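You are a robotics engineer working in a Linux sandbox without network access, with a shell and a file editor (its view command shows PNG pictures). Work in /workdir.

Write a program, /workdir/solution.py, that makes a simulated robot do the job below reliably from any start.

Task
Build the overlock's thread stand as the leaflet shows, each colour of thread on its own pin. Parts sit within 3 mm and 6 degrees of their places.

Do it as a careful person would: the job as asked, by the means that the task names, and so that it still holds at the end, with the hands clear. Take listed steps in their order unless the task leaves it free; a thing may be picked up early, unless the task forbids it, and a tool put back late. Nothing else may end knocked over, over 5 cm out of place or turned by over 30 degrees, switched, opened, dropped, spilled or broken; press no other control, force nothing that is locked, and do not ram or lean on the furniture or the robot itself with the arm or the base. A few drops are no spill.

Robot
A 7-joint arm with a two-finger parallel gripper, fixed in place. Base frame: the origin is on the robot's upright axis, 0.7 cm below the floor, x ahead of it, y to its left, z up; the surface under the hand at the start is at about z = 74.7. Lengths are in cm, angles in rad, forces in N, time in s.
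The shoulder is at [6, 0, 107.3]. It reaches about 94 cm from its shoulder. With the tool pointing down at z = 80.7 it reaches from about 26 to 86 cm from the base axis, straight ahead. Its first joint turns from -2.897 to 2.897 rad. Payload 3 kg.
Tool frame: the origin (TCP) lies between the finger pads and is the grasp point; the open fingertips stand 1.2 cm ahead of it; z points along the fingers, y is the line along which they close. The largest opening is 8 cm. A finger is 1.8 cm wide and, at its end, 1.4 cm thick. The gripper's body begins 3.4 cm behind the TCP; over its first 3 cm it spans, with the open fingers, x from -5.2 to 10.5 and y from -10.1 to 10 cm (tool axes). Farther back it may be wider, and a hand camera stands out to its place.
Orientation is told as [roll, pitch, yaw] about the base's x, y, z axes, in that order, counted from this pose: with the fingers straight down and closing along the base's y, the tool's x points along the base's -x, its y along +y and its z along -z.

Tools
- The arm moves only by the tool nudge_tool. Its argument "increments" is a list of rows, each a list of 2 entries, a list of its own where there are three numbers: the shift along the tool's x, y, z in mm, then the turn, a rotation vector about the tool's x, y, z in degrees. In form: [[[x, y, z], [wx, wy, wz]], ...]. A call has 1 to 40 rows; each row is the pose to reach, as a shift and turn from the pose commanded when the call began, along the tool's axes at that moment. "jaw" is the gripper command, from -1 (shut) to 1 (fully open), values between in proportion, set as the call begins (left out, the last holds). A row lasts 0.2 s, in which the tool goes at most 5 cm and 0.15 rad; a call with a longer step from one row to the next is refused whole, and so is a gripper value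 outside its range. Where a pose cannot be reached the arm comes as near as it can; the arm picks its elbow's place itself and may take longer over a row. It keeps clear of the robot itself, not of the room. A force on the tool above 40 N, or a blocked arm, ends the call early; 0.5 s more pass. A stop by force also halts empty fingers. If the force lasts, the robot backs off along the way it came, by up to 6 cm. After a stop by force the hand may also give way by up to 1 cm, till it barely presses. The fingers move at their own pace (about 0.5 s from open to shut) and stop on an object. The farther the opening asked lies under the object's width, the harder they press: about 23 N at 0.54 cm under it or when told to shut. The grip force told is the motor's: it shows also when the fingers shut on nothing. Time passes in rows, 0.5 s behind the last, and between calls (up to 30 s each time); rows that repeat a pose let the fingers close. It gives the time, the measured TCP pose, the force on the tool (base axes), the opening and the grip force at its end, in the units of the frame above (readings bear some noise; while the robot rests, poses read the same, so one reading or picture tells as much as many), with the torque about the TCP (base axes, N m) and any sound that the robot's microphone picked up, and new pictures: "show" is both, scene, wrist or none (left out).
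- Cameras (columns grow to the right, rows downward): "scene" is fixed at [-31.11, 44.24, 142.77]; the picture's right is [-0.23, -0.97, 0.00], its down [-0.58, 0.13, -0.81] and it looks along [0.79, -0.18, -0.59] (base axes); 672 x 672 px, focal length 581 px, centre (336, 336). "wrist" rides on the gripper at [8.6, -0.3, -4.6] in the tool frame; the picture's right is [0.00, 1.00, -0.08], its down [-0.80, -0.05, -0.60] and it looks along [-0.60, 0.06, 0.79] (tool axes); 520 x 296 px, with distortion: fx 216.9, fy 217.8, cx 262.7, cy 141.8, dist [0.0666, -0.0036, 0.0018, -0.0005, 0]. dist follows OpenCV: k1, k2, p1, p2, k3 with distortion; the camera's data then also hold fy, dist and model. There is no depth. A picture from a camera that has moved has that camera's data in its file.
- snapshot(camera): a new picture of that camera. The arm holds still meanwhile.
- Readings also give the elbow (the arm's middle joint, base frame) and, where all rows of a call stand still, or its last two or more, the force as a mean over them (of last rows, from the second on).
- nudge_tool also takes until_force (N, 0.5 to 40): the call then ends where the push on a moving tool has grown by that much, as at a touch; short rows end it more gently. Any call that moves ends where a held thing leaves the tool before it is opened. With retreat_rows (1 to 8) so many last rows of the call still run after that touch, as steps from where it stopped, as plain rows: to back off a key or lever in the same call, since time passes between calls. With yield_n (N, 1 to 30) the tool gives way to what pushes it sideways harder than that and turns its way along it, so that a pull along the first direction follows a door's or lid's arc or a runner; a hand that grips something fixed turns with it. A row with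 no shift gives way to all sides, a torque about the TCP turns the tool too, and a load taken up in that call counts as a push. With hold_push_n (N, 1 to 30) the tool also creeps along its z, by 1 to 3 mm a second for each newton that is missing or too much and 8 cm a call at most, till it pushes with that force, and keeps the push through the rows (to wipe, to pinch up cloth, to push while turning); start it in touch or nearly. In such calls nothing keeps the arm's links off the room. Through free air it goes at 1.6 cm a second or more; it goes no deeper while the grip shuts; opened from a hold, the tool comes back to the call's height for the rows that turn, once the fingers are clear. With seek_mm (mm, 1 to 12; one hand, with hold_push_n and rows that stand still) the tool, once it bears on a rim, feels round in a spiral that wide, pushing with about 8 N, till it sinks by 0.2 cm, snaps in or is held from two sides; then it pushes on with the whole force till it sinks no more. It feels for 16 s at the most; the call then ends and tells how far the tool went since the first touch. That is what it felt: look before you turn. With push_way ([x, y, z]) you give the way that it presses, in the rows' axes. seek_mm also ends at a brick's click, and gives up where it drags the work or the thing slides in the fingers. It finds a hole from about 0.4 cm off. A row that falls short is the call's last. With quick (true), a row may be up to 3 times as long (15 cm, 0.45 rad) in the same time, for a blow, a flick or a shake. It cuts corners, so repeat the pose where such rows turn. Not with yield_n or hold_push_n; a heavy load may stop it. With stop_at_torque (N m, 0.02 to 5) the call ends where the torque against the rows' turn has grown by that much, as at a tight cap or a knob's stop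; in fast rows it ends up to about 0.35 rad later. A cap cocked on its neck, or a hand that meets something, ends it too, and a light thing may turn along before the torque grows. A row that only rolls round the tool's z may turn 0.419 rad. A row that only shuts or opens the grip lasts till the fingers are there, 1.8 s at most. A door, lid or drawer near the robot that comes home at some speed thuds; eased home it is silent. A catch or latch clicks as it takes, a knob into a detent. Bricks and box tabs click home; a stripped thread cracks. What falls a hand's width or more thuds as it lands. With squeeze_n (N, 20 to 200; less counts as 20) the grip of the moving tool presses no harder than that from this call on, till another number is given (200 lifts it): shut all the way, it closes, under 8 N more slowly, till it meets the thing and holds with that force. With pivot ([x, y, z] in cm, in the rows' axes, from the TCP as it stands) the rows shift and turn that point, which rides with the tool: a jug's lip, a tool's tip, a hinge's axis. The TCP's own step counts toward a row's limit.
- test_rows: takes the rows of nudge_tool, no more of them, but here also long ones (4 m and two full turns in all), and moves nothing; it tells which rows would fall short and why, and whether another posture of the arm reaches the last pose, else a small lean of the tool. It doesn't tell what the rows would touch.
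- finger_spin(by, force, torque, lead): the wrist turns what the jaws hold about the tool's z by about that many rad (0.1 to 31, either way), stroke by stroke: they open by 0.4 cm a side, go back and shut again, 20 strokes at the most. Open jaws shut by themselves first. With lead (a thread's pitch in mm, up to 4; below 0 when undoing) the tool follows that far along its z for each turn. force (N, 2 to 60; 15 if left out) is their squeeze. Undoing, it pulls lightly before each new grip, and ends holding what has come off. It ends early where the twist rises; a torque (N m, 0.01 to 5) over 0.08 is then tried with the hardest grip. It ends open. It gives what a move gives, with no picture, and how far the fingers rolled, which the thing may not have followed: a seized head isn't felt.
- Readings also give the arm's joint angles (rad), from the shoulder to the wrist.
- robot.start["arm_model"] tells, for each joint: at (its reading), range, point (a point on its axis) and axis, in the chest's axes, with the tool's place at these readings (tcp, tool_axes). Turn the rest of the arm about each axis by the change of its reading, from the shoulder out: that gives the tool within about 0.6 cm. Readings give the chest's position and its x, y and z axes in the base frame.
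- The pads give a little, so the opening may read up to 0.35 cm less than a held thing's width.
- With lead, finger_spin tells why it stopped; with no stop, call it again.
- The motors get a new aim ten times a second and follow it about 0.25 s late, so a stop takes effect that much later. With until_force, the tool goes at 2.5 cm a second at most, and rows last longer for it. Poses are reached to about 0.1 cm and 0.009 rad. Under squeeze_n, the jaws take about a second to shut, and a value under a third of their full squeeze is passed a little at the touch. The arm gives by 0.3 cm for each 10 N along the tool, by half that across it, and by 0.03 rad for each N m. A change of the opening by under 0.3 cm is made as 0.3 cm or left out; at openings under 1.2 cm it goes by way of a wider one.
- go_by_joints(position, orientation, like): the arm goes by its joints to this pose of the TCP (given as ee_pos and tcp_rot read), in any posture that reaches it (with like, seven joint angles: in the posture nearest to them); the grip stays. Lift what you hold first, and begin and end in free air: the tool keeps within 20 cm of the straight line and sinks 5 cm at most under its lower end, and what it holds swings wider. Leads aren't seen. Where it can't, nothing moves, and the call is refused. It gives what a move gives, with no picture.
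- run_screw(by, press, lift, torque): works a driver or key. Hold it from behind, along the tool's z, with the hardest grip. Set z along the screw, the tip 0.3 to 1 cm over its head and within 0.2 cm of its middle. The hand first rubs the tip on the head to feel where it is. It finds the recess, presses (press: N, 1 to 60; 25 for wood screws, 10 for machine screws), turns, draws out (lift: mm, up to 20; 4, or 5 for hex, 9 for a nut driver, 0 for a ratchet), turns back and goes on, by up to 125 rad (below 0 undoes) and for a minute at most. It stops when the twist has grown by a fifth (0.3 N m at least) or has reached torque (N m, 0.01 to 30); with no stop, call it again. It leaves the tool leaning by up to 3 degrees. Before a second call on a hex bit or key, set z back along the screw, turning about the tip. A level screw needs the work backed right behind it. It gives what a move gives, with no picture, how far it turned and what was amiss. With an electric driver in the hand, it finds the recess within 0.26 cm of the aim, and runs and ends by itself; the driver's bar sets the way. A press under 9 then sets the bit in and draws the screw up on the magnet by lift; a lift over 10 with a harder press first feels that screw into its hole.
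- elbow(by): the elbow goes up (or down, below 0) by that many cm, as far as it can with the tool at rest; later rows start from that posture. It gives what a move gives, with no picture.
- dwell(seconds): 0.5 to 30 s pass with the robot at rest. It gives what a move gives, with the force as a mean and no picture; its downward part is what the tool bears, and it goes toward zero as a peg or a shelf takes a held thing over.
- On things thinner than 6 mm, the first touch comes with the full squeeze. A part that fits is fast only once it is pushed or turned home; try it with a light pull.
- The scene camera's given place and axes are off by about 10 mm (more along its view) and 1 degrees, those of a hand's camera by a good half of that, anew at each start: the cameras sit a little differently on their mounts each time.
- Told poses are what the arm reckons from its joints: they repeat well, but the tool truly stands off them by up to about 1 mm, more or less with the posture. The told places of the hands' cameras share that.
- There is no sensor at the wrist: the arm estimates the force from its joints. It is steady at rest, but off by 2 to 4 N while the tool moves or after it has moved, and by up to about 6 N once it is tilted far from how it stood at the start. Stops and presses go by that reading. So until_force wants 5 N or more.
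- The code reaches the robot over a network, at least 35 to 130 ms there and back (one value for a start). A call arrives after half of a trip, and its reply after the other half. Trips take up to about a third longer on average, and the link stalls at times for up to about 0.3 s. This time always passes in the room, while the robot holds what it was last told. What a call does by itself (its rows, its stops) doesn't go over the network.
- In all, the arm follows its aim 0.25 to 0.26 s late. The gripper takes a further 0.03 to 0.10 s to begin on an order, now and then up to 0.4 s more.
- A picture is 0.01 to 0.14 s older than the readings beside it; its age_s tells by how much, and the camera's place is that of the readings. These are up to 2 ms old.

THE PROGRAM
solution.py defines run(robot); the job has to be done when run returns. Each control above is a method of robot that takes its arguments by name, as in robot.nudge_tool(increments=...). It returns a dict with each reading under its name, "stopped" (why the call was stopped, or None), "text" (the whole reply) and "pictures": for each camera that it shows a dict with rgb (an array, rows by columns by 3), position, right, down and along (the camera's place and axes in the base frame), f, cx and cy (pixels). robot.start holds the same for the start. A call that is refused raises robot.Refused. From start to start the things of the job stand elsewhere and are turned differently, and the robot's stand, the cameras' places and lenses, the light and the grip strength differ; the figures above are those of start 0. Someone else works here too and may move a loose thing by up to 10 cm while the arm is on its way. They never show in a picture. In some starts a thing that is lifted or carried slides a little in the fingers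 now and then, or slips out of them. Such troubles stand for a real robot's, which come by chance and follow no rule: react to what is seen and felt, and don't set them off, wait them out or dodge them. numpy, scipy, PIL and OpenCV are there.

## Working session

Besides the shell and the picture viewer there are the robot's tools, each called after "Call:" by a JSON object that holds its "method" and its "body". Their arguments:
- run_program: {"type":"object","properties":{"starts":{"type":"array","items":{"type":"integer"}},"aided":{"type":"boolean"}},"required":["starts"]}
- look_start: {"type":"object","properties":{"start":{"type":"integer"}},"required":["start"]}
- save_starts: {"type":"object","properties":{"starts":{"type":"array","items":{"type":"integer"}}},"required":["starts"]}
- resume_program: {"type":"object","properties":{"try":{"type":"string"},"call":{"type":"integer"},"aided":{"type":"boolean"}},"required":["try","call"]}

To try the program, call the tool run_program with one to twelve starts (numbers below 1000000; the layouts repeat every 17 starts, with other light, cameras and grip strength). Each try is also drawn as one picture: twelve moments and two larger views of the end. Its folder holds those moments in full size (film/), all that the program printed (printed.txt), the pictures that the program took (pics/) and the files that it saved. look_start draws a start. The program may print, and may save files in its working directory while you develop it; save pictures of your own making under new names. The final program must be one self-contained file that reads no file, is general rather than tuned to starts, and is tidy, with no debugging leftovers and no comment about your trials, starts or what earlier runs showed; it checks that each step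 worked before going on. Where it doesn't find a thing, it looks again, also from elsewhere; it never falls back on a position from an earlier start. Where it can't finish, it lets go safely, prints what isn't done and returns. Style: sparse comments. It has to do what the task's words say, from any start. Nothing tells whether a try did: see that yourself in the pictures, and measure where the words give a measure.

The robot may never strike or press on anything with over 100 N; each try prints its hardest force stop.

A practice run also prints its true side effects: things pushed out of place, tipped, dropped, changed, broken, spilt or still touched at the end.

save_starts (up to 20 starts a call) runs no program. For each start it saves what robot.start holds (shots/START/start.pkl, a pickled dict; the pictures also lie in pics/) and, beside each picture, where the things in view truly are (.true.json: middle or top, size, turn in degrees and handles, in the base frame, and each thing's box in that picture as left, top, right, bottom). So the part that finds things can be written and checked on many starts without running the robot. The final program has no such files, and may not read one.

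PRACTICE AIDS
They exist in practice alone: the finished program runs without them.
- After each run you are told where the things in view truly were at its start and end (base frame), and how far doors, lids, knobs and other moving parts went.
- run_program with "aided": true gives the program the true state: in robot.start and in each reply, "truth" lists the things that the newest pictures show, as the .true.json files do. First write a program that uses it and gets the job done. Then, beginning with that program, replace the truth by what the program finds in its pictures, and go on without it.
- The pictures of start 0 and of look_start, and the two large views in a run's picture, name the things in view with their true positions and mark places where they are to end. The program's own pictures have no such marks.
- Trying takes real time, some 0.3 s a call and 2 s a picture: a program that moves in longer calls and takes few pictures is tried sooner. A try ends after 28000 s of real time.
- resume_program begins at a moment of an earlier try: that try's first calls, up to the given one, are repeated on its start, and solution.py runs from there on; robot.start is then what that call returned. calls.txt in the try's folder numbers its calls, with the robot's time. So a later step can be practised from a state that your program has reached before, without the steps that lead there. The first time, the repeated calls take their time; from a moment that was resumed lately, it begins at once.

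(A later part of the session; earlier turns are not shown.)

```bash
cd /workdir && cat src/a_head.py src/b_chain.py src/c_shapes.py src/d_dims.py
```

```text
"""Builds the overlock's thread stand as its leaflet shows. Lengths are in cm, angles in rad."""
import collections
import copy
import itertools

import cv2
import numpy as np
from scipy import ndimage
from scipy.spatial import KDTree
from scipy.spatial.transform import Rotation

UP = np.array([0.0, 0.0, 1.0])


class Trouble(Exception):
    """A step did not work, and may be tried again."""


class DeadEnd(Exception):
    """The job can't be finished."""


# ---------------------------------------------------------------- poses

def unit(v):
    return v / (np.linalg.norm(v, axis=-1, keepdims=True) + 1e-12)


def wrap(angle, period=2 * np.pi):
    return (angle + period / 2) % period - period / 2


def rigid(shift=(0, 0, 0), turn=(0, 0, 0)):
    pose = np.eye(4)
    pose[:3, :3] = cv2.Rodrigues(np.array(turn, float))[0]
    pose[:3, 3] = shift
    return pose


def upright(position, yaw=0.0):
    return rigid(position, (0, 0, yaw))


def inverse(pose):
    return np.linalg.inv(pose)


def carry(pose, points):
    return np.asarray(points, float) @ pose[:3, :3].T + pose[:3, 3]


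def shifted(pose, shift):
    pose = pose.copy()
    pose[..., :3, 3] += shift
    return pose


def yaw_of(pose):
    return np.arctan2(pose[..., 1, 0], pose[..., 0, 0])


def levelled(pose):
    """The pose rolled about its z axis till its y axis is level."""
    x, y, z = pose[:3, 2]
    return upright(pose[:3, 3], np.arctan2(y, x)) @ rigid(turn=(0, np.arctan2(np.hypot(x, y), z), 0))


def turn_between(a, b):
    """The rotation vector, in base axes, that takes pose a to pose b."""
    return Rotation.from_matrix(b[..., :3, :3] @ np.swapaxes(a[..., :3, :3], -1, -2)).as_rotvec()


def blend(a, b, share):
    pose = rigid(turn=turn_between(a, b) * share) @ a
    pose[:3, 3] = a[:3, 3] + share * (b[:3, 3] - a[:3, 3])
    return pose


def distance(a, b):
    return np.linalg.norm(a[..., :3, 3] - b[..., :3, 3], axis=-1)


def angle_between(a, b):
    return np.linalg.norm(turn_between(a, b), axis=-1)


def tool_pose(position, heading, tilt=0.0):
    """The camera's side faces the heading, and the fingers lean that way by the tilt."""
    return upright(position, heading) @ rigid(turn=(0, -tilt, 0)) @ np.diag([1.0, -1, -1, 1])


# ---------------------------------------------------------------- the arm

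class Chain:
    """Kinematics for many postures at once."""

    def __init__(self, start):
        model = start["arm_model"]
        chest = np.eye(4)
        chest[:3, :3], chest[:3, 3] = np.transpose(start["chest axes"]), start["chest position"]
        self.at = np.array(model["at"])
        self.low, self.high = np.transpose(model["range"])
        self.points = carry(chest, model["point"])
        self.axes = unit(np.array(model["axis"]) @ chest[:3, :3].T)
        turn = Rotation.from_matrix(np.transpose(model["tool_axes"])).as_rotvec()
        self.tool = chest @ rigid(model["tcp"], turn)
        self.shoulder = self.points[1]
        self.skews = np.cross(np.eye(3), self.axes[:, None])

    def forward(self, q):
        """The tool's poses, and the joints' points and axes."""
        pose = np.tile(np.eye(4), (len(q), 1, 1))
        points, axes = np.empty((2, len(q), 7, 3))
        for i, (point, axis, skew) in enumerate(zip(self.points, self.axes, self.skews)):
            points[:, i] = pose[:, :3, :3] @ point + pose[:, :3, 3]
            axes[:, i] = pose[:, :3, :3] @ axis
            angle = (q[:, i] - self.at[i])[:, None, None]
            step = np.tile(np.eye(4), (len(q), 1, 1))
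            step[:, :3, :3] += np.sin(angle) * skew + (1 - np.cos(angle)) * (skew @ skew)
            step[:, :3, 3] = point - step[:, :3, :3] @ point
            pose = pose @ step
        return pose @ self.tool, points, axes

    def cramp(self, q):
        """How far each joint is into the last stretch of its range, with a sign."""
        return np.maximum(q - self.high + 0.45, 0) - np.maximum(self.low + 0.45 - q, 0)

    def strain(self, q):
        return 0.5 * q[:, 2] ** 2 + 0.1 * q[:, 4] ** 2 + 6 * (self.cramp(q) ** 2).sum(1)

    def solve(self, q, goals, steps=8, easing=0):
        """Postures for the goals and which of them get there; the first steps also ease them."""
        q = np.array(q, float)
        for step in range(steps + easing + 1):
            pose, points, axes = self.forward(q)
            error = np.hstack([(goals[:, :3, 3] - pose[:, :3, 3]) / 50, turn_between(pose, goals)])
            if step == steps + easing:
                break
            jac = np.concatenate([np.cross(axes, pose[:, None, :3, 3] - points) / 50, axes], 2)
            wish = np.zeros_like(q)
            if step < easing:
                wish = -0.9 * self.cramp(q) - q * [0, 0, 0.25, 0, 0.05, 0, 0]
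            rest = error - np.einsum("nj,njk->nk", wish, jac)
            gram = jac.transpose(0, 2, 1) @ jac + 2e-4 * np.eye(6)
            move = wish + (jac @ np.linalg.solve(gram, rest[..., None]))[..., 0]
            move /= np.maximum(1, np.abs(move).max(1, keepdims=True) / 0.35)
            q = np.clip(q + move, self.low + 0.06, self.high - 0.06)
            q[:, 3] = np.maximum(q[:, 3], 0.6)
        return q, np.abs(error).max(1) < 1e-3

    def postures(self, goals):
        """An easy, elbow-up posture for each goal, and its strain (infinite if there is none)."""
        bearing = np.arctan2(*(goals[:, 1::-1, 3] - self.shoulder[1::-1]).T)
        middle = (self.low[6] + self.high[6]) / 2
        heading = np.arctan2(goals[:, 0, 1], -goals[:, 1, 1])
        seeds = np.tile([0, 0.4, 0, 1.8, 0, 0.8, 0], (len(goals), 1))
        seeds[:, 0] = bearing
        seeds[:, 6] = middle + wrap(bearing - heading - np.pi - middle)
        q, reached = self.solve(seeds, goals, easing=22)
        return q, np.where(reached, self.strain(q), np.inf)


# ---------------------------------------------------------------- the parts' shapes

class Solid:
    """A convex body between two similar outlines at two heights."""

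    def __init__(self, lower, upper):
        self.lower, self.upper = lower, upper
        sides = unit(np.cross(np.roll(lower, -1, 0) - lower, upper - lower))
        self.normals = np.vstack([sides, -UP, UP])
        self.offsets = (self.normals * np.vstack([lower, lower[0], upper[0]])).sum(1)
        self.corners = np.vstack([lower, upper])
        self.middle = self.corners.mean(0)
        self.radius = np.linalg.norm(self.corners - self.middle, axis=1).max()

    def hides(self, points, eye, swell=-0.03):
        slope = (eye - points) @ self.normals.T
        slope[np.abs(slope) < 1e-9] = 1e-9
        crossing = (self.offsets + swell - points @ self.normals.T) / slope
        enter = np.where(slope < 0, crossing, 0).max(1, initial=0)
        return enter < np.where(slope > 0, crossing, 1).min(1, initial=1)

    def surface(self):
        """Points on its sides and top."""
        gap = np.clip(np.ptp(self.corners, axis=0).min() / 6, 1.1, 2.5)

        def spread(a, b):
            return np.linspace(a, b, int(np.linalg.norm(b - a, axis=-1).max() / gap) + 2)

        if len(self.lower) > 4:
            every = 1 if np.ptp(self.lower[:, 0]) > 2 else 4
            return spread(self.lower[::every], self.upper[::every]).reshape(-1, 3)
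        faces = [self.upper] + [(self.lower[i - 1], self.lower[i], self.upper[i], self.upper[i - 1]) for i in range(4)]
        points = np.vstack([spread(*ends) for a, b, c, d in faces for ends in spread(np.array([a, d]), np.array([b, c]))])
        return np.unique(points.round(3), axis=0)


def circle(radius, z, x=0.0, y=0.0, count=16):
    angle = np.arange(count) * 2 * np.pi / count
    return np.column_stack([x + radius * np.cos(angle), y + radius * np.sin(angle), np.full(count, z)])


def oblong(length, width, z, x=0.0, y=0.0):
    return np.array([[-1, -1, 0], [1, -1, 0], [1, 1, 0], [-1, 1, 0]]) * [length / 2, width / 2, 0] + [x, y, z]


def box(length, width, z0, z1, x=0.0, y=0.0):
    return Solid(oblong(length, width, z0, x, y), oblong(length, width, z1, x, y))


def taper(r0, z0, r1, z1, x=0.0, y=0.0):
    return Solid(circle(r0, z0, x, y), circle(r1, z1, x, y))


# A point on an edge: the way into its face, that face's normal, the normal of a face that must
# be turned away, whether its face is lighter (1) or darker (-1) than what lies beyond, its rounding.
EDGE = np.dtype([("point", float, 3), ("tangent", float, 3), ("inward", float, 3),
                 ("face", float, 3), ("back", float, 3), ("shade", float), ("radius", float)])


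EDGE = np.dtype(EDGE.descr + [("group", int)])  # DEV
def edge(points, inward, face, shade=0, back=(0, 0, 0)):
    rows = np.zeros(len(points), EDGE)
    rows["point"], rows["inward"], rows["face"] = points, inward, face
    rows["tangent"] = np.cross(rows["inward"], rows["face"])
    rows["back"], rows["shade"] = back, shade
    rows["group"] = 99  # DEV
    return rows


def between(a, b, gap):
    count = max(3, int(np.linalg.norm(b - a) / gap))
    return a + (b - a) * np.linspace(0, 1, count + 2)[1:-1, None]


def round_edge(radius, z, shade, count, x=0.0, y=0.0, hole=False):
    points = circle(radius, z, x, y, count)
    return edge(points, unit([x, y, z] - points) * (-1 if hole else 1), UP, shade)


def brink(points, outward, below, above, shade=0):
    """A level edge, where it is part of the outline; its two faces look up by these many degrees."""
    a, b = (outward * np.cos(angle) + UP * np.sin(angle) for angle in np.radians([below, above]))
    return np.hstack([edge(points, unit(np.cross(face, np.cross(face, back))), face, shade, back)
                      for face, back in ((a, b), (b, a))])


def round_brink(radius, z, below, above, shade, count):
    return brink(circle(radius, z, count=count), circle(1, 0, count=count), below, above, shade)


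def square_edge(corners, shade, gap, sides=range(4), hole=False):
    pairs = [(corners[i], corners[(i + 1) % 4]) for i in sides]
    return np.hstack([edge(between(a, b, gap), np.cross(UP, unit(b - a)) * (-1 if hole else 1), UP, shade)
                      for a, b in pairs])


def square_foot(corners, gap):
    return np.hstack([brink(between(a, b, gap), np.cross(unit(b - a), UP), -90, 0)
                      for a, b in zip(corners, np.roll(corners, -1, 0))])


def slab_edges(length, width, top, radius, gap):
    """The rounded top edges of a dark slab: its far outline, and where its near sides turn dark."""
    rows = []
    corners = oblong(length - 2 * radius, width - 2 * radius, top - radius)
    for a, b in zip(corners, np.roll(corners, -1, 0)):
        out = np.cross(unit(b - a), UP)
        near = between(a, b, 2 * gap) + radius * (0.15 * out + 0.75 * UP)
        rows += [edge(near, -out, UP, 1, -out), edge(between(a, b, gap), -out, UP, -1, out)]
        rows[-1]["radius"] = radius
    return np.hstack(rows)


def post_edges(width, z0, z1, gap, x=0.0, y=0.0):
    """The upright edges of a square post."""
    rows = []
    for sx, sy in itertools.product((-1, 1), repeat=2):
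        foot = np.array([x + sx * width / 2, y + sy * width / 2, z0])
        a, b = np.array([sx, 0, 0]), np.array([0, sy, 0])
        points = between(foot, foot + UP * (z1 - z0), gap)
        rows += [edge(points, -b, a, back=-a), edge(points, -a, b, back=a)]
    return np.hstack(rows)


ROUND = 24
Grip = collections.namedtuple("Grip", "point heading width cost firm", defaults=[True])


class Shape:
    """A kind of part at its nominal size, standing on z = 0; it looks the same in so many turns."""

    def __init__(self, name, tones, solids, edges, flanks=(), turns=1, grips=(), topples=()):
        self.name, self.tones, self.solids, self.flanks = name, tones, solids, flanks
        self.turns, self.grips = turns, grips
        self.spins = np.array([upright((0, 0, 0), 2 * np.pi * k / turns) for k in range(turns)])
        self.edges = np.hstack(edges)
        self.edges["group"] = np.hstack([np.full(len(e), i) for i, e in enumerate(edges)])  # DEV
        self.cloud = np.vstack([solid.surface() for solid in solids])
        self.core = np.vstack([0.3 * solid.middle + 0.7 * solid.surface() for solid in solids])
        self.height = self.cloud[:, 2].max()
        rests = [rigid(turn=(0, np.radians(angle), 0)) for angle in (0, *topples)]
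        self.rests = [shifted(rest, -UP * carry(rest, self.cloud)[:, 2].min()) for rest in rests]

    def outline(self, eye):
        """The edges that face an eye, with the outlines of the round flanks."""
        sight = unit(eye - self.edges["point"])
        facing = (sight * self.edges["face"]).sum(1) > np.where(self.edges["back"].any(1), 0, 0.1)
        edges = self.edges.copy()
        across = unit(np.cross(sight, edges["tangent"]))
        edges["point"] -= across * (np.sign((across * edges["inward"]).sum(1)) * edges["radius"])[:, None]
        rows = [edges[facing & ((sight * edges["back"]).sum(1) <= 0)]]
        for r0, z0, r1, z1, x, y, shade, count in self.flanks:
            slope = (r1 - r0) / (z1 - z0)
            cosine = (r0 + slope * (eye[2] - z0)) / (np.hypot(eye[0] - x, eye[1] - y) + 1e-9)
            for side in (-1, 1) if abs(cosine) < 0.8 else ():
                angle = np.arctan2(eye[1] - y, eye[0] - x) + side * np.arccos(cosine)
                out = np.array([np.cos(angle), np.sin(angle), 0])
                points = between(out * r0 + [x, y, z0], out * r1 + [x, y, z1], (z1 - z0) / count)
                rows.append(edge(points, -out, UP, shade))
                rows[-1]["tangent"] = unit(points[-1] - points[0])
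        return np.hstack(rows)



PLATE_TOP, PIN_TOP, SOCKET_TOP = 1.4, 8.4, 4.2
PINS = [(x, -1.85) for x in (-11.7, -3.9, 3.9, 11.7)]
SOCKET = (0.0, 3.93)
STEM = SOCKET[1] - PINS[0][1]
DISH_FLOOR, MAST_SHOULDER, MAST_TOP, BLOCK_FLOOR = 0.4, 19.1, 21.2, 0.8
TENON = (MAST_SHOULDER + MAST_TOP) / 2

# A tone is the lightness, redness and blueness of a thing against the table, on a log scale.
THREADS = {"yellow": (-0.55, 0.42, -0.85), "red": (-1.05, 1.25, 0.25),
           "blue": (-1.1, -0.2, 0.55), "white": (0.0, 0.09, 0.04)}
BRASS = (-0.4, 0.35, -0.75)

BASE = Shape(
    "base", {None: (-0.33, 0.015, 0.06)},
    [box(31.6, 11.4, 0, PLATE_TOP), box(2.6, 2.6, PLATE_TOP, SOCKET_TOP, *SOCKET)]
    + [taper(0.35, PLATE_TOP, 0.35, PIN_TOP, *pin) for pin in PINS],
    [slab_edges(31.7, 11.5, PLATE_TOP - 0.1, 0.3, 0.7),
     square_edge(oblong(2.6, 2.6, SOCKET_TOP, *SOCKET), 0, 0.4),
     square_edge(oblong(1.56, 1.56, SOCKET_TOP, *SOCKET), 1, 0.25, hole=True)],
    [(0.35, PLATE_TOP + 0.4, 0.35, PIN_TOP - 0.5, *pin, 0, 10) for pin in PINS])
DISH = Shape(
    "dish", {None: (0.5, 0.09, 0.06)},
    [taper(2.9, 0, 2.9, 1.0)],
    [round_edge(2.91, 1.02, 1, 36), round_edge(2.62, 1.0, 1, 36, hole=True),
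     round_edge(0.42, DISH_FLOOR, 1, 12, hole=True), round_brink(2.84, 0, -90, 0, 0, 24)],
    turns=ROUND, grips=[Grip((0, 0, 1.0), 0, 5.75, 0)])
ADAPTER = Shape(
    "adapter", {None: (-1.4, 0.06, 0.07)},
    [taper(1.4, 0, 1.12, 4.0)],
    [round_edge(0.43, 4.0, 1, 20, hole=True),
     round_brink(1.35, 0, -90, 4, -1, 14), round_brink(1.05, 3.88, 4, 90, -1, 14)],
    [(1.43, 0, 1.16, 4.0, 0, 0, -1, 12)],
    turns=ROUND, grips=[Grip((0, 0, 3.1), 0, 2.5, 0), Grip((0, 0, 3.9), 0, 2.4, 0.5)], topples=[94, 180])
CONE = Shape(
    "cone", THREADS,
    [taper(1.75, 0, 1.2, 9.5), taper(1.9, 0.7, 2.4, 1.5), taper(2.4, 1.5, 1.9, 8.2)],
    [round_edge(1.26, 9.5, 1, 24), round_edge(0.92, 9.5, 1, 24, hole=True),
     round_brink(2.34, 1.36, -32, 4, 0, 24), round_brink(1.75, 0, -90, 4, 0, 20)],
    [(2.4, 1.5, 1.9, 8.2, 0, 0, 0, 16)],
    turns=ROUND, topples=[94],
    grips=[Grip((0, 0, 7.3), 0, 4.0, 0), Grip((0, 0, 5.0), 0, 4.3, 1), Grip((0, 0, 2.8), 0, 4.6, 3, False)])
MAST = Shape(
    "mast", {None: (-0.55, 0.06, -0.04)},
    [box(1.4, 1.4, 0, MAST_SHOULDER), box(0.9, 0.9, MAST_SHOULDER, MAST_TOP)],
    [post_edges(1.36, 0, MAST_SHOULDER, 0.6), post_edges(0.87, MAST_SHOULDER, MAST_TOP, 0.3),
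     square_edge(oblong(1.36, 1.36, MAST_SHOULDER), 0, 0.3), square_foot(oblong(1.36, 1.36, 0), 0.12),
     square_edge(oblong(0.87, 0.87, MAST_TOP), 0, 0.2)],
    turns=4, grips=[Grip((0, 0, z), 0, 1.4, 0.15 * (18.5 - z)) for z in (18.5, 16, 14, 12, 10, 8, 5.5, 3)], topples=[90])
GUIDE = Shape(
    "guide arm", {None: (0.12, 0.05, 0.12)},
    [box(25.6, 1.6, 0, 1.0, 0, -STEM), box(1.2, STEM, 0, 1.0, 0, -STEM / 2), box(2.2, 2.2, 0, 2.0)],
    [square_edge(oblong(25.6, 1.6, 1.0, 0, -STEM), 0, 0.9, (0, 2)),
     square_edge(oblong(25.6, 1.6, 1.0, 0, -STEM), 0, 0.4, (1, 3)),
     square_edge(oblong(1.13, 3.8, 1.0, 0, -3.0), 0, 0.5, (1, 3)),
     square_edge(oblong(2.15, 2.15, 2.0), 0, 0.4),
     square_edge(oblong(1.04, 1.04, 2.0), 1, 0.25, hole=True)]
    + [round_edge(0.3, 1.12, 1, 8, x, -STEM, hole=True) for x, _ in PINS],
    grips=[Grip((0, y, 1.0), side * np.pi / 2, width, cost, y == 0)
           for y, width, cost in ((0, 2.2, 1), (-3.3, 1.2, 0)) for side in (-1, 1)]
    + [Grip((x, -STEM, 1.0), heading, 1.6, 2, False) for x in (-2, 2) for heading in (0, np.pi)])
# The guide arm's weight takes up the play in both square joints.
SAG = rigid((0, -0.5, -0.05), (0.07, 0, 0))
BLOCK = Shape(
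    "mast's block", {None: (-0.3, 0.23, -0.18)},
    [box(7, 7, 0, 2.8)], [square_edge(oblong(6.95, 6.95, 2.8), 0, 0.6)], turns=4)

# The leaflet's page: x runs along its lines and y up its slope.
PAGE = rigid((0, -9.8, 0), (np.radians(60), 0, 0))
PAGE_CORNERS = carry(PAGE, oblong(41.6, 29.85, 0, 0, 15.45))
PAGE_CONES = np.array([[(x + 1.93 * i, y - 0.43 * i, 0) for i in range(4)] for x, y in ((11.8, 21.2), (1.8, 7.25))])
LEAFLET = Shape(
    "leaflet", {None: (0.35, 0.09, 0.06)},
    [Solid(oblong(41.6, 19.4, 0, 0, -0.15), oblong(41.6, 0.4, 26.3, 0, 5.5))],
    [edge(between(a, b, 1.5), np.cross(PAGE[:3, 2], unit(b - a)), PAGE[:3, 2] * side)
     for i, (a, b) in enumerate(zip(PAGE_CORNERS, np.roll(PAGE_CORNERS, -1, 0))) for side in (1, -1) if i or side > 0]
    + [edge(between(a, b, 1.5), np.cross(UP, unit(b - a)), UP, 0, PAGE[:3, 2])
       for a, b in itertools.pairwise(oblong(41.6, 12, 0.3, 0, 3.55)[[1, 2, 3, 0]])])
```

```bash
cd /workdir && cat src/e_view.py src/f_find.py
```

```text
class Part:
    """A thing in the room: its shape, size and where it is believed to be."""

    def __init__(self, shape, pose, scale=1.0, colour=None):
        self.shape, self.pose, self.scale, self.colour = shape, pose, scale, colour

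    def __str__(self):
        return f"{self.colour} {self.shape.name}" if self.colour else self.shape.name

    def at(self, pose):
        return Part(self.shape, pose, self.scale, self.colour)

    def world(self, points):
        return carry(self.pose, np.asarray(points) * self.scale)

    def local(self, points):
        return carry(inverse(self.pose), points) / self.scale

    def middle(self):
        return self.world(UP * self.shape.height / 2)

    def centred(self):
        return shifted(self.pose, self.middle() - self.pose[:3, 3])

    def stands(self):
        return self.pose[2, 2] > 0.9

    def resting(self, rest, spot=(0, 0, 0), yaw=0.0):
        """Its pose when it rests on one of its sides, with its middle over a spot."""
        pose = shifted(rest, rest[:3, 3] * (self.scale - 1))
        return upright(spot, yaw) @ shifted(pose, -self.at(pose).middle() * [1, 1, 0])

    def contains(self, points):
        points = self.local(points)
        return np.any([(points @ solid.normals.T < solid.offsets).all(1) for solid in self.shape.solids], 0)

    def hides(self, points, eye, own=False):
        points, eye = self.local(points), self.local(eye)
        hidden, sight = np.zeros(len(points), bool), unit(points - eye)
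        for solid in self.shape.solids[own:]:
            toward = solid.middle - eye
            if toward @ toward - (sight @ toward).max() ** 2 < solid.radius ** 2:
                hidden |= solid.hides(points, eye, -0.05 * own)
        return hidden


# ---------------------------------------------------------------- seeing

OPPONENT = np.array([[0.3, 0.5, 0.2], [1.6, -1.6, 0.0], [-0.5, -0.5, 1.0]], np.float32)
TONE = np.array([[0.3, 0.5, 0.2], [1, -1, 0], [0, -1, 1]], np.float32)


def sample(image, pixels):
    flat = np.float32(pixels).reshape(-1, 2)
    grid = np.resize(flat, (len(flat) // 512 + 1, 512, 2))
    values = cv2.remap(image, grid, None, cv2.INTER_LINEAR, borderMode=cv2.BORDER_REPLICATE)
    return values.reshape(-1, *image.shape[2:])[:len(flat)].reshape(*pixels.shape[:-1], *image.shape[2:])


class View:
    """A picture; `mount` is the correction of its camera's told place, shared by all its views."""

    def __init__(self, picture, mount, tool, opening):
        self.rgb = np.float32(picture["rgb"])
        self.contrast = cv2.GaussianBlur(self.rgb ** 2, (0, 0), 0.6) @ OPPONENT.T
        self.tones = np.log(cv2.GaussianBlur(self.rgb, (0, 0), 0.9) + 6) @ TONE.T
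        axes = np.column_stack([picture["right"], picture["down"], picture["along"]])
        self.told = rigid(picture["position"], Rotation.from_matrix(axes).as_rotvec())
        self.focal = np.array([picture["f"], picture.get("fy", picture["f"])])
        self.centre = np.array([picture["cx"], picture["cy"]]) - 0.5
        self.dist = picture.get("dist", np.zeros(5))
        self.mount, self.tool, self.fingers, self.load = mount, tool, fingers(opening), None

    @property
    def pose(self):
        return self.told @ self.mount

    @property
    def eye(self):
        return self.pose[:3, 3]

    def project(self, points):
        local = carry(inverse(self.pose), points)
        depth = np.maximum(local[..., 2], 1e-3)
        x, y = local[..., 0] / depth, local[..., 1] / depth
        k1, k2, p1, p2, k3 = self.dist
        r2 = np.minimum(x * x + y * y, 2.6)
        gain = 1 + r2 * (k1 + r2 * (k2 + r2 * k3)) + 2 * np.clip(p1 * y + p2 * x, -0.02, 0.02)
        return np.stack([x * gain + p2 * r2, y * gain + p1 * r2], -1) * self.focal + self.centre

    def shows(self, points, border=4):
        """Which points are in the picture, and not behind a finger or the hand's load."""
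        pixels = self.project(points)
        seen = ((pixels > border) & (pixels < np.array(self.rgb.shape[1::-1]) - 1 - border)).all(-1)
        back = inverse(self.tool)
        for finger in self.fingers:
            seen[seen] = ~finger.hides(carry(back, points[seen]), carry(back, self.eye), 0.12)
        if self.load and seen.any():
            seen[seen] = ~self.load.hides(points[seen], self.eye)
        return seen


def fingers(opening):
    return [Solid(oblong(2.1, 2.9, -4.0, 0, side * (opening / 2 + 1.55)),
                  oblong(1.8, 1.4, 1.2, 0, side * (opening / 2 + 0.7))) for side in (-1, 1)]


class Sighting:
    """The edges of a part as measured in one view, within `reach` pixels of where they should be."""

    STEP = 0.5

    def __init__(self, part, view, others=(), reach=2.0, slide=0):
        self.part, self.view = part, view
        edges = part.shape.outline(part.local(view.eye))
        points = part.world(edges["point"])
        seen = view.shows(points)
        for other in {part, *others}:
            if seen.any():
                seen[seen] = ~other.hides(points[seen], view.eye, other is part)
        self.share = seen.mean() if len(seen) else 0.0
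        edges, points = edges[seen], points[seen]
        self.edges = edges
        pixels = view.project(points)
        along = unit(view.project(part.world(edges["point"] + 0.01 * edges["tangent"])) - pixels)
        inward = view.project(part.world(edges["point"] + 0.01 * edges["inward"])) - pixels
        self.normals = along[:, ::-1] * [1, -1]
        self.normals *= -np.sign((self.normals * inward).sum(1, keepdims=True))
        self.targets, self.weights = pixels, np.zeros(len(edges))
        if len(edges) < 6:
            return
        span = int((reach + 1.5 * slide) / self.STEP) + 2
        offsets = np.arange(-span, span + 1) * self.STEP
        strength = self.strength(pixels, along, offsets)
        offsets = offsets[1:-1]
        expected = self.slid(strength, offsets, slide) if slide else np.zeros(len(edges))
        found, peak = self.peaks(strength, offsets, expected, reach)
        self.targets = pixels + self.normals * found[:, None]
        self.weights = peak ** 2 / (1 + peak ** 2)

    def strength(self, pixels, along, offsets):
        """How strong an edge of the right shading is at each offset; 1 is a faint one."""
        lines = pixels[:, None] + self.normals[:, None] * offsets[:, None]
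        profile = np.mean([sample(self.view.contrast, lines + along[:, None] * t) for t in (-1, 0, 1)], 0)
        fall = (profile[:, :-2] - profile[:, 2:]) / (2 * self.STEP)
        shade = self.edges["shade"][:, None]
        strength = np.where(shade == 0, np.linalg.norm(fall, axis=2), np.maximum(shade * fall[..., 0], 0))
        level = np.sqrt(profile[..., 0].mean(1, keepdims=True)) + 1
        return strength / (level * (4.0 + 0.05 * level))

    def slid(self, strength, offsets, slide):
        """The offsets that go with the best shift of the whole outline."""
        steps = np.arange(-slide, slide + 0.1, self.STEP * (1 + slide // 8))
        shifts = np.stack(np.meshgrid(steps, steps), -1).reshape(-1, 2)
        moved = shifts @ self.normals.T
        index = np.rint((moved - offsets[0]) / self.STEP).astype(int)
        score = (strength / (3 + strength))[np.arange(len(strength)), index].mean(1)
        return moved[np.argmax(score * (1 - 0.1 * (shifts ** 2).sum(1) / slide ** 2))]

    def peaks(self, strength, offsets, expected, reach):
        left, middle, right = strength[:, :-2], strength[:, 1:-1], strength[:, 2:]
        away = (offsets[1:-1] - expected[:, None]) / reach
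        score = np.sqrt(middle) * np.exp(-away ** 2) * ((middle > left) & (middle >= right) & (abs(away) <= 1))
        best = np.arange(len(score)), score.argmax(1)
        bend = np.minimum(left[best] + right[best] - 2 * middle[best], -1e-6)
        fine = np.clip((left[best] - right[best]) / (2 * bend), -1, 1)
        return offsets[1:-1][best[1]] + fine * self.STEP, middle[best] * (score[best] > 0)

    def misses(self):
        pixels = self.view.project(self.part.world(self.edges["point"]))
        return ((self.targets - pixels) * self.normals).sum(1)

    def agreement(self):
        return self.weights * np.exp(-(self.misses() / 0.9) ** 2)

    def equations(self, tolerance):
        """The edge points, and the weighted misses with their change as a point moves."""
        points = self.part.world(self.edges["point"])
        moved = self.view.project(points[:, None] + 0.01 * np.eye(3)) - self.view.project(points)[:, None]
        misses = self.misses()
        weights = np.sqrt(self.weights) / (1 + (misses / tolerance) ** 2) / 0.7
        return points, (moved * self.normals[:, None]).sum(2) * weights[:, None] / 0.01, misses * weights


def by_twist(points, slopes, frame):
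    """Turns slopes by the points' shifts into slopes by a shift and turn in the frame's own axes."""
    axes = frame[:3, :3]
    return np.hstack([slopes @ axes, np.cross(points - frame[:3, 3], slopes) @ axes])


def by_growth(points, slopes, part):
    return ((points - part.pose[:3, 3]) * slopes).sum(1)


ON_TABLE = (2, 2, 0, 0, 0, 0.3, 0)
ANY_WAY = (2, 2, 2, 0.3, 0.3, 0.3, 0)


def fit(part, views, others=(), freedom=ON_TABLE, frame=None, slide=0):
    """Moves the part onto its edges in the views and tells how well they agree, from 0 to 1.

    `freedom` is how far it may be expected to shift and turn along the axes of `frame`, and to grow."""
    frame = upright(part.pose[:3, 3]) if frame is None else frame
    grip = inverse(frame) @ part.pose
    total, stiffness = np.zeros(7), 1 / np.maximum(freedom, 1e-5) ** 2
    if part.shape.turns == ROUND and abs(grip[2, 2]) > 0.9:
        stiffness[5] = 1e10
    for reach in (3.0, 2.5, 2.0, 1.5):
        sightings = [Sighting(part, view, others, reach, slide) for view in views]
        for tolerance in (reach + slide, 0.7 * reach + slide / 3, 0.7 * reach):
            normal, pull = np.diag(stiffness), -stiffness * total
            for sighting in sightings:
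                points, slopes, misses = sighting.equations(tolerance)
                rows = np.column_stack([by_twist(points, slopes, frame), by_growth(points, slopes, part)])
                normal, pull = normal + rows.T @ rows, pull + rows.T @ misses
            step = np.linalg.solve(normal, pull)
            total += step
            frame = frame @ rigid(step[:3], step[3:6])
            part.pose, part.scale = frame @ grip, part.scale * (1 + step[6])
        slide = slide // 3
    return agreement(sightings)


def agreement(sightings):
    values = np.hstack([[]] + [sighting.agreement() for sighting in sightings])
    return values.sum() / max(len(values), 12)


def calibrate(parts, views, slide=0, rounds=(3.0, 2.0, 1.5)):
    """Fits the hand camera's mount, the table's height, the parts' size and their places together."""
    mount, first_view = views[0].mount, 8 + 3 * len(parts)
    spread = np.hstack([0.5, 0.5, 1.2, [0.02] * 3, 2, 0.1]
                       + [[2, 2, 1e-5 if part.shape.turns == ROUND else 0.3] for part in parts]
                       + [[0.03] * 3 + [0.0008] * 3] * len(views))
    total = np.zeros(len(spread))
    for reach in rounds:
        sightings = [(i, k, Sighting(part, view, parts, reach, slide))
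                     for i, part in enumerate(parts) for k, view in enumerate(views)]
        sightings = [entry for entry in sightings if entry[2].share > 0.4]
        for tolerance in np.array([2 + slide, 1 + slide / 2, 0.7, 0.7]) * reach:
            total[first_view:] = 0
            normal, pull = np.diag(1 / spread ** 2), -total / spread ** 2
            for i, k, sighting in sightings:
                points, slopes, misses = sighting.equations(tolerance)
                camera = -by_twist(points, slopes, views[k].pose)
                place = by_twist(points, slopes, upright(parts[i].pose[:3, 3]))
                growth = by_growth(points, slopes, parts[i])
                rows = np.column_stack([camera, place[:, 2], growth, place[:, [0, 1, 5]], camera])
                index = np.r_[:8, 8 + 3 * i + np.arange(3), first_view + 6 * k + np.arange(6)]
                normal[np.ix_(index, index)] += rows.T @ rows
                pull[index] += rows.T @ misses
            step = np.linalg.solve(normal, pull)
            total += step
            mount[:] = mount @ rigid(step[:3], step[3:6])
            for part, (x, y, yaw) in zip(parts, step[8:first_view].reshape(-1, 3)):
                part.pose = shifted(part.pose @ upright((0, 0, 0), yaw), (x, y, step[6]))
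                part.scale *= 1 + step[7]
        slide = 0
    return sightings, total  # DEV



# ---------------------------------------------------------------- finding

SURE = 0.33
ARMS_LENGTH = 108
# These have nearly the table's colour, and are told by their edges.
DRAB = (BASE, MAST)


def table_hue(views, centre):
    """The commonest hue round a point of the table."""
    points = centre + np.mgrid[-25:25, -25:25, 0:1].reshape(3, -1).T
    hues = np.vstack([sample(view.tones, view.project(points))[view.shows(points), 1:] for view in views])
    hue = np.median(hues, 0)
    for _ in range(10):
        weights = np.exp(-((hues - hue) ** 2).sum(1) / 0.04 ** 2) + 1e-9
        hue = weights @ hues / weights.sum()
    return hue


def relative_tones(view, hue):
    bare = np.linalg.norm(view.tones[..., 1:] - hue, axis=-1) < 0.03
    light = np.median(view.tones[..., 0][bare] if bare.mean() > 0.02 else view.tones[..., 0])
    return view.tones - np.float32([light, *hue])


def nearness(tones, tone):
    hue_spread = 0.05 + 0.35 * np.hypot(*tone[1:]) + 0.1 * max(-tone[0] - 0.5, 0)
    return np.exp(-(((tones - tone) / [0.4 + 0.1 * abs(tone[0]), hue_spread, hue_spread]) ** 2).sum(-1))


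def likeness(tones, tone):
    """From 0 to 1: how much the tones are this tone, and not the table's."""
    near = nearness(tones, tone)
    return np.nan_to_num(near / (near + nearness(tones, (0, 0, 0)) + 0.1))


def weighted(image, weights):
    return cv2.filter2D(image, -1, weights, borderType=cv2.BORDER_CONSTANT)


def summits(scores, size, count):
    peaks = np.argwhere((scores == ndimage.maximum_filter(scores, size)) & (scores > 0.12))
    return sorted(map(tuple, peaks), key=lambda peak: -scores[peak])[:count]


def doubled(vectors):
    """Plane vectors with their angles doubled, so that opposite ones count the same."""
    x, y = vectors[..., 0], vectors[..., 1]
    return np.stack([x * x - y * y, 2 * x * y], -1)


def grain(view):
    """For each pixel, the doubled direction across the edges near it."""
    slopes = np.stack(np.gradient(view.tones[..., 0])[::-1], -1)
    return cv2.GaussianBlur(doubled(slopes) / ((slopes ** 2).sum(-1, keepdims=True) + 0.03 ** 2), (0, 0), 2.5)


class Survey:
    """Views of a square of the table, laid over each other as seen from above."""

    CELL = 0.4

    def __init__(self, views, hue, centre, reach):
        steps = np.arange(-reach, reach, self.CELL)
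        self.grid = centre + np.stack(np.meshgrid(steps, steps, 0), -1)[:, :, 0]
< truncated lines 329-344 >
...layers:
            stack = np.sort(self.stack(height), 0)
            count = np.isfinite(stack).sum(0, keepdims=True)
            self.layers[height] = sum(np.take_along_axis(stack, i, 0)[0] for i in ((count - 1) // 2, count // 2)) / 2
        return self.layers[height]

    def stencils(self, outlines):
        """Weights for the means inside some convex outlines, along them and round them."""
        half = int(max(np.abs(points[:, :2]).max() for points in outlines) / self.CELL) + 7
        inside = np.zeros((2 * half + 1,) * 2, np.uint8)
        for points in outlines:
            cv2.fillConvexPoly(inside, cv2.convexHull(np.int32(16 * (points[:, :2] / self.CELL + half))), 1, shift=4)
        away = cv2.distanceTransform(1 - inside, cv2.DIST_L2, 3) * self.CELL
        rim = inside - cv2.erode(inside, np.ones((3, 3)))
        return [np.float32(mask / mask.sum()) for mask in (inside, rim, (away > 0.5) & (away < 2.2))]

    def search(self, part, yaws, count, anywhere=False, solids=None, within=ARMS_LENGTH):
        """Copies of a part that rests at the origin, at the likeliest places and turns, with their scores."""
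        solids = solids or part.shape.solids
        height = part.world(solids[0].middle)[2]
        like = np.float32(likeness(self.layer(height), part.shape.tones[part.colour]))
        best, best_yaw = np.zeros((2, *like.shape))
        for yaw in yaws:
            turned = part.at(upright((0, 0, 0), yaw) @ part.pose)
            inside, rim, around = self.stencils([turned.world(solid.corners) for solid in solids])
            score = weighted(like, inside - around)
            if part.shape is BASE:
                score = (score + weighted(self.lines, rim - inside)) * 0.7
            score *= np.clip(weighted(self.bare, around) / 0.4, 0.7 * anywhere, 1)
            best_yaw[score > best] = yaw
            best = np.maximum(best, score)
        best[np.linalg.norm(self.grid[..., :2], axis=-1) > within] = 0
        return [(best[peak], part.at(upright(self.grid[peak], best_yaw[peak]) @ part.pose))
                for peak in summits(best, 9, count)]

    def places(self, part, rest, count, anywhere=False):
        """Scored copies of a part that rests on one of its sides."""
        turns = part.shape.turns if abs(rest[2, 2]) > 0.9 else 1
        yaws = [0] if turns == ROUND else np.arange(0, 2 * np.pi / turns, 2 / np.ptp(part.shape.cloud, axis=0).max())
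        for score, found in self.search(part.at(part.resting(rest)), yaws, count, anywhere):
            about = upright(found.middle())
            for yaw in (0, np.pi) if turns == 1 else (0,):
                yield score, found.at(about @ upright((0, 0, 0), yaw) @ inverse(about) @ found.pose)

    def specks(self, tone, count):
        """Points over the table where several views show a small thing of this tone."""
        points = self.grid + UP * np.arange(0.6, 24, 0.8)[:, None, None, None]
        votes, voters = np.zeros((2, *points.shape[:3]), np.float32)
        for view, tones in zip(self.views, self.tones):
            like = cv2.morphologyEx(np.float32(likeness(tones, tone)), cv2.MORPH_TOPHAT, np.ones((15, 15)))
            like = cv2.GaussianBlur(cv2.dilate(like, np.ones((3, 3))), (0, 0), 2)
            for k, level in enumerate(points):
                shown = view.shows(level)
                votes[k] += sample(like, view.project(level)) * shown
                voters[k] += shown
        return [points[peak] for peak in summits((votes - 0.8) / np.maximum(voters, 2), 7, count)]

    def masts(self, mast):
        """Copies of the mast that lie any way: each starts at a speck of brass and runs between straight edges."""
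        turns = np.array([[upright((0, 0, 0), yaw) @ rigid(turn=(0, tilt, 0)) for yaw in np.arange(0, 2 * np.pi, 0.03)]
                          for tilt in np.radians(range(0, 160, 3))])
        axes = turns[:, :, None, :3, 2]
        for tenon in self.specks(BRASS, 10):
            points = tenon - axes * np.linspace(2, TENON - 1, 10)[:, None] * mast.scale
            straight = np.zeros(turns.shape[:2])
            for view in best_views(mast.at(upright(tenon - UP * TENON / 2)), self.views):
                along = doubled(unit(np.gradient(view.project(points), axis=2)))
                aside, across = 0.85 * unit(np.cross(axes, tenon - view.eye)), grain(view)
                flanks = sample(across, view.project(points + aside)) + sample(across, view.project(points - aside))
                straight -= ((flanks * along).sum(-1) * view.shows(points)).mean(-1)
            for turn in summits(straight * (points[:, :, -1, 2] > self.grid[0, 0, 2]), 5, 3):
                yield mast.at(shifted(turns[turn], tenon) @ rigid(-UP * TENON * mast.scale))


def best_views(part, views, count=5):
    """The nearest views that show most of a part."""
    points = part.world(part.shape.cloud[::7])
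    worth = [view.shows(points).mean() ** 2 / np.linalg.norm(view.eye - part.middle()) for view in views]
    return [views[i] for i in np.argsort(worth)[::-1][:count] if worth[i] > 0.2 * max(worth)]


def read_leaflet(leaflet, views):
    """The threads from the first pin to the last, or None if the two drawings don't plainly agree."""
    inks = np.array([tone[1:] for tone in THREADS.values()]) - THREADS["white"][1:]
    orders = np.array(list(itertools.permutations(range(4))))
    shifts = np.mgrid[-0.8:0.81:0.2, -0.8:0.81:0.2, 0:1].reshape(3, -1).T
    votes = np.zeros((len(PAGE_CONES), len(orders)))
    for view, (k, cones) in itertools.product(views, enumerate(PAGE_CONES)):
        spots = leaflet.world(carry(PAGE, cones + shifts[:, None]))
        paper = leaflet.world(carry(PAGE, cones.mean(0) + 6 * shifts))
        if not view.shows(spots).all() or carry(inverse(PAGE), leaflet.local(view.eye))[2] < 5:
            continue
        tones = sample(view.tones, view.project(spots)) - np.median(sample(view.tones, view.project(paper)), 0)
        depth = np.clip(np.linalg.norm(tones[..., 1:], axis=-1, keepdims=True) / 0.3, 0, 1)
        match = depth * np.clip(unit(tones[..., 1:]) @ unit(inks).T, 0, 1) ** 4
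        match[..., list(THREADS).index("white")] = 1 - depth[..., 0]
        scores = match[:, np.arange(4), orders].min(2).max(0)
        votes[k, scores.argmax()] += scores.max() * (scores.max() > 0.5)
    winners = set(votes.argmax(1))
    if len(winners) == 1 and (votes.max(1) > 0.7 * votes.sum(1)).all():
        return [list(THREADS)[i] for i in orders[winners.pop()]]
    return None


def ranked(matches):
    return [part for _, part in sorted(matches, key=lambda match: -match[0])]


def overlap(part, others):
    """Whether a part would share its room with another."""
    core = part.world([solid.middle + 0.5 * (corner - solid.middle)
                       for solid in part.shape.solids for corner in solid.corners[::3]])
    return any(other.contains(core).any() or part.contains(other.middle()[None]).any() for other in others)


def colour_match(part, views, hue, others=()):
    """From 0 to 1: how much of the part's body has its colour in the views."""
    points = part.world(part.shape.core)
    values = [[]]
    for view in views:
        seen = points[view.shows(points)]
        for other in others:
            seen = seen[~other.hides(seen, view.eye)] if len(seen) and other is not part else seen
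        if len(seen):
            values.append(likeness(sample(relative_tones(view, hue), view.project(seen)), part.shape.tones[part.colour]))
    values = np.hstack(values)
    return values.sum() / max(len(values), 10)


class Bench:
    """What is known of the table and the things on it."""

    REACH = 72

    def __init__(self, views, centre):
        self.hue, self.centre, self.scale, self.parts = table_hue(views, centre), centre.copy(), 1.0, []
        kinds = [(DISH, None, 4), (ADAPTER, None, 4)] + [(CONE, colour, 1) for colour in THREADS]
        for slide in (10, 5):
            survey = self.survey(views)
            marks = [part for shape, colour, count in kinds for score, part in
                     survey.search(Part(shape, np.eye(4), self.scale, colour), [0], count) if score > 0.3]
            if len(marks) < 4:
                raise Trouble("the parts are not to be seen")
            self.calibrate(marks, views, slide)

    @property
    def table(self):
        return self.centre[2]

    def calibrate(self, marks, views, slide):
        calibrate(marks, views, slide)
        self.centre[2], self.scale = marks[0].pose[2, 3], marks[0].scale

    def survey(self, views, around=None, reach=REACH):
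        return Survey(views, self.hue, self.centre if around is None else np.append(around[:2], self.table), reach)

    def all(self, shape):
        return [part for part in self.parts if part.shape is shape]

    def credit(self, part, views, **options):
        """Fits a part and tells how well the views bear it out; over SURE it is there."""
        edges = fit(part, views, self.parts, **options)
        return edges * (1 if part.shape in DRAB else min(colour_match(part, views, self.hue, self.parts) / 0.55, 1))

    def add(self, parts, count):
        """Adds the first so many of some parts that have room, and gives them."""
        found = []
        for part in parts:
            if len(found) < count and not overlap(part, self.parts):
                self.parts.append(part)
                found.append(part)
        return found

    def find(self, survey, sought, count=1):
        """Adds the likeliest parts of a kind that stand on the table and are not known yet."""
        matches = []
        for score, part in survey.places(sought, np.eye(4), count + 4):
            credit = self.credit(part, best_views(part, survey.views), slide=6)
            if credit > SURE and credit * score > 0.1:
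                matches.append((credit * score, part))
        return self.add(ranked(matches), count)

    def guesses(self, survey, sought):
        """Copies of a part where it may have fallen, each with whether it would rest on the table alone."""
        if sought.shape is MAST:
            yield from ((mast, False) for mast in survey.masts(sought))
            return
        for rest in sought.shape.rests:
            yield from ((part, True) for _, part in survey.places(sought, rest, 6, True))
        leans = [*sought.shape.rests, rigid(turn=(0, 0.75, 0))] if sought.shape.grips else []
        for rest, rise in itertools.product(leans, (1.2, 3.5, 6)):
            yield from ((part, False) for _, part in survey.places(sought, shifted(rest, UP * rise), 6, True))

    def find_fallen(self, survey, sought, guesses=()):
        """Copies of a part, lying any way and on anything, that the survey bears out; the best comes first."""
        matches = []
        fixed = [part for part in self.parts if part.shape is sought.shape or not part.shape.grips]
        for part, flat in itertools.chain(guesses, self.guesses(survey, sought)):
            if overlap(part, self.all(part.shape)):
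                continue
            views = best_views(part, survey.views, 6)
            for slide in (8, 4, 0):
                options = {} if flat else {"freedom": ANY_WAY, "frame": part.centred()}
                credit = self.credit(part, views, slide=slide, **options) * (1 if flat else 0.88)
                if credit < 0.2:
                    break
            if credit < SURE or overlap(part, fixed) or sum(Sighting(part, view, self.parts).share for view in views) < 1.2:
                continue
            if part.shape.turns > 1 and not part.stands():
                part.pose = levelled(part.pose)
            if -0.5 < part.world(part.shape.cloud)[:, 2].min() - self.table < 12:
                matches.append((credit, part))
        for credit, part in sorted(matches, key=lambda match: -match[0])[:1]:  # DEV
            trace("found", part, part.middle(), round(credit, 2), len(matches), check=part)  # DEV
        return ranked(matches)

    def find_mast(self, views):
        for block in self.all(BLOCK):
            mast = Part(MAST, shifted(block.pose, UP * BLOCK_FLOOR * self.scale), self.scale)
            if self.credit(mast, best_views(mast, views), freedom=(0.1, 0.1, 0, 0, 0, 0.05, 0)) > SURE:
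                self.parts.append(mast)
                return [mast]
        return []

    def find_again(self, part, survey, riders):
        """The pose of a lost part, if the survey shows it; its riders have gone with it."""
        trial = copy.copy(self)
        trial.parts = [other for other in self.parts if other not in riders]
        if part.shape is MAST:
            block = self.all(BLOCK)[0]
            trial.parts.remove(block)
            if trial.credit(block.at(block.pose), best_views(block, survey.views)) < SURE:
                block.pose = (trial.find(survey, block) or [block])[0].pose
            trial.parts = list(self.parts)
            for mast in trial.find_mast(survey.views):
                return mast.pose
        drop = self.table + 0.7 - part.world(part.shape.cloud)[:, 2].min()
        guesses = [(part.at(pose), False) for pose in (part.pose, shifted(part.pose, UP * drop)) if part.shape.grips]
        return next((found.pose for found in trial.find_fallen(survey, part, guesses)), None)

    def find_leaflets(self, survey, facing):
        """Adds the leaflets, by the edge that they turn to the robot."""
        matches = []
        yaws = facing + np.arange(-0.9, 0.9, 0.04)
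        for _, front in survey.search(Part(LEAFLET, np.eye(4)), yaws, 8, False, [box(41.6, 4, 0, 0.4, 0, 2)], np.inf):
            for scale, yaw in itertools.product((0.95, 1.05), (0, np.pi)):
                leaflet = Part(LEAFLET, front.pose @ upright((0, 9.5 * scale, 0), yaw), scale)
                views = best_views(leaflet, survey.views, 6)
                credit = fit(leaflet, views, self.parts, (3, 3, 0, 0, 0, 0.1, 0.02), slide=14)
                if credit > 0.45 and abs(leaflet.scale - 1) < 0.15:
                    matches.append((credit, leaflet))
        self.add(ranked(matches), len(matches))

    def take_stock(self, views, facing):
        """Finds everything afresh, and tells what is missing."""
        self.parts, missing = [], []
        survey = self.survey(views)
        for shape, count in ((BASE, 1), (GUIDE, 1), (BLOCK, 1), (MAST, 1), (DISH, 4), (ADAPTER, 4), (CONE, 1)):
            for colour in shape.tones:
                sought = Part(shape, None, self.scale, colour)
                found = self.find_mast(views) if shape is MAST else self.find(survey, sought, count)
                if len(found) < count:
                    found += self.add(self.find_fallen(survey, sought), count - len(found))
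                missing += [sought] * (count - len(found))
        self.find_leaflets(survey, facing)
        inside = ndimage.distance_transform_edt(ndimage.binary_fill_holes(survey.bare > 0.5)) * survey.CELL
        self.spots = survey.grid[::5, ::5][inside[::5, ::5] > 7]
        return missing
```

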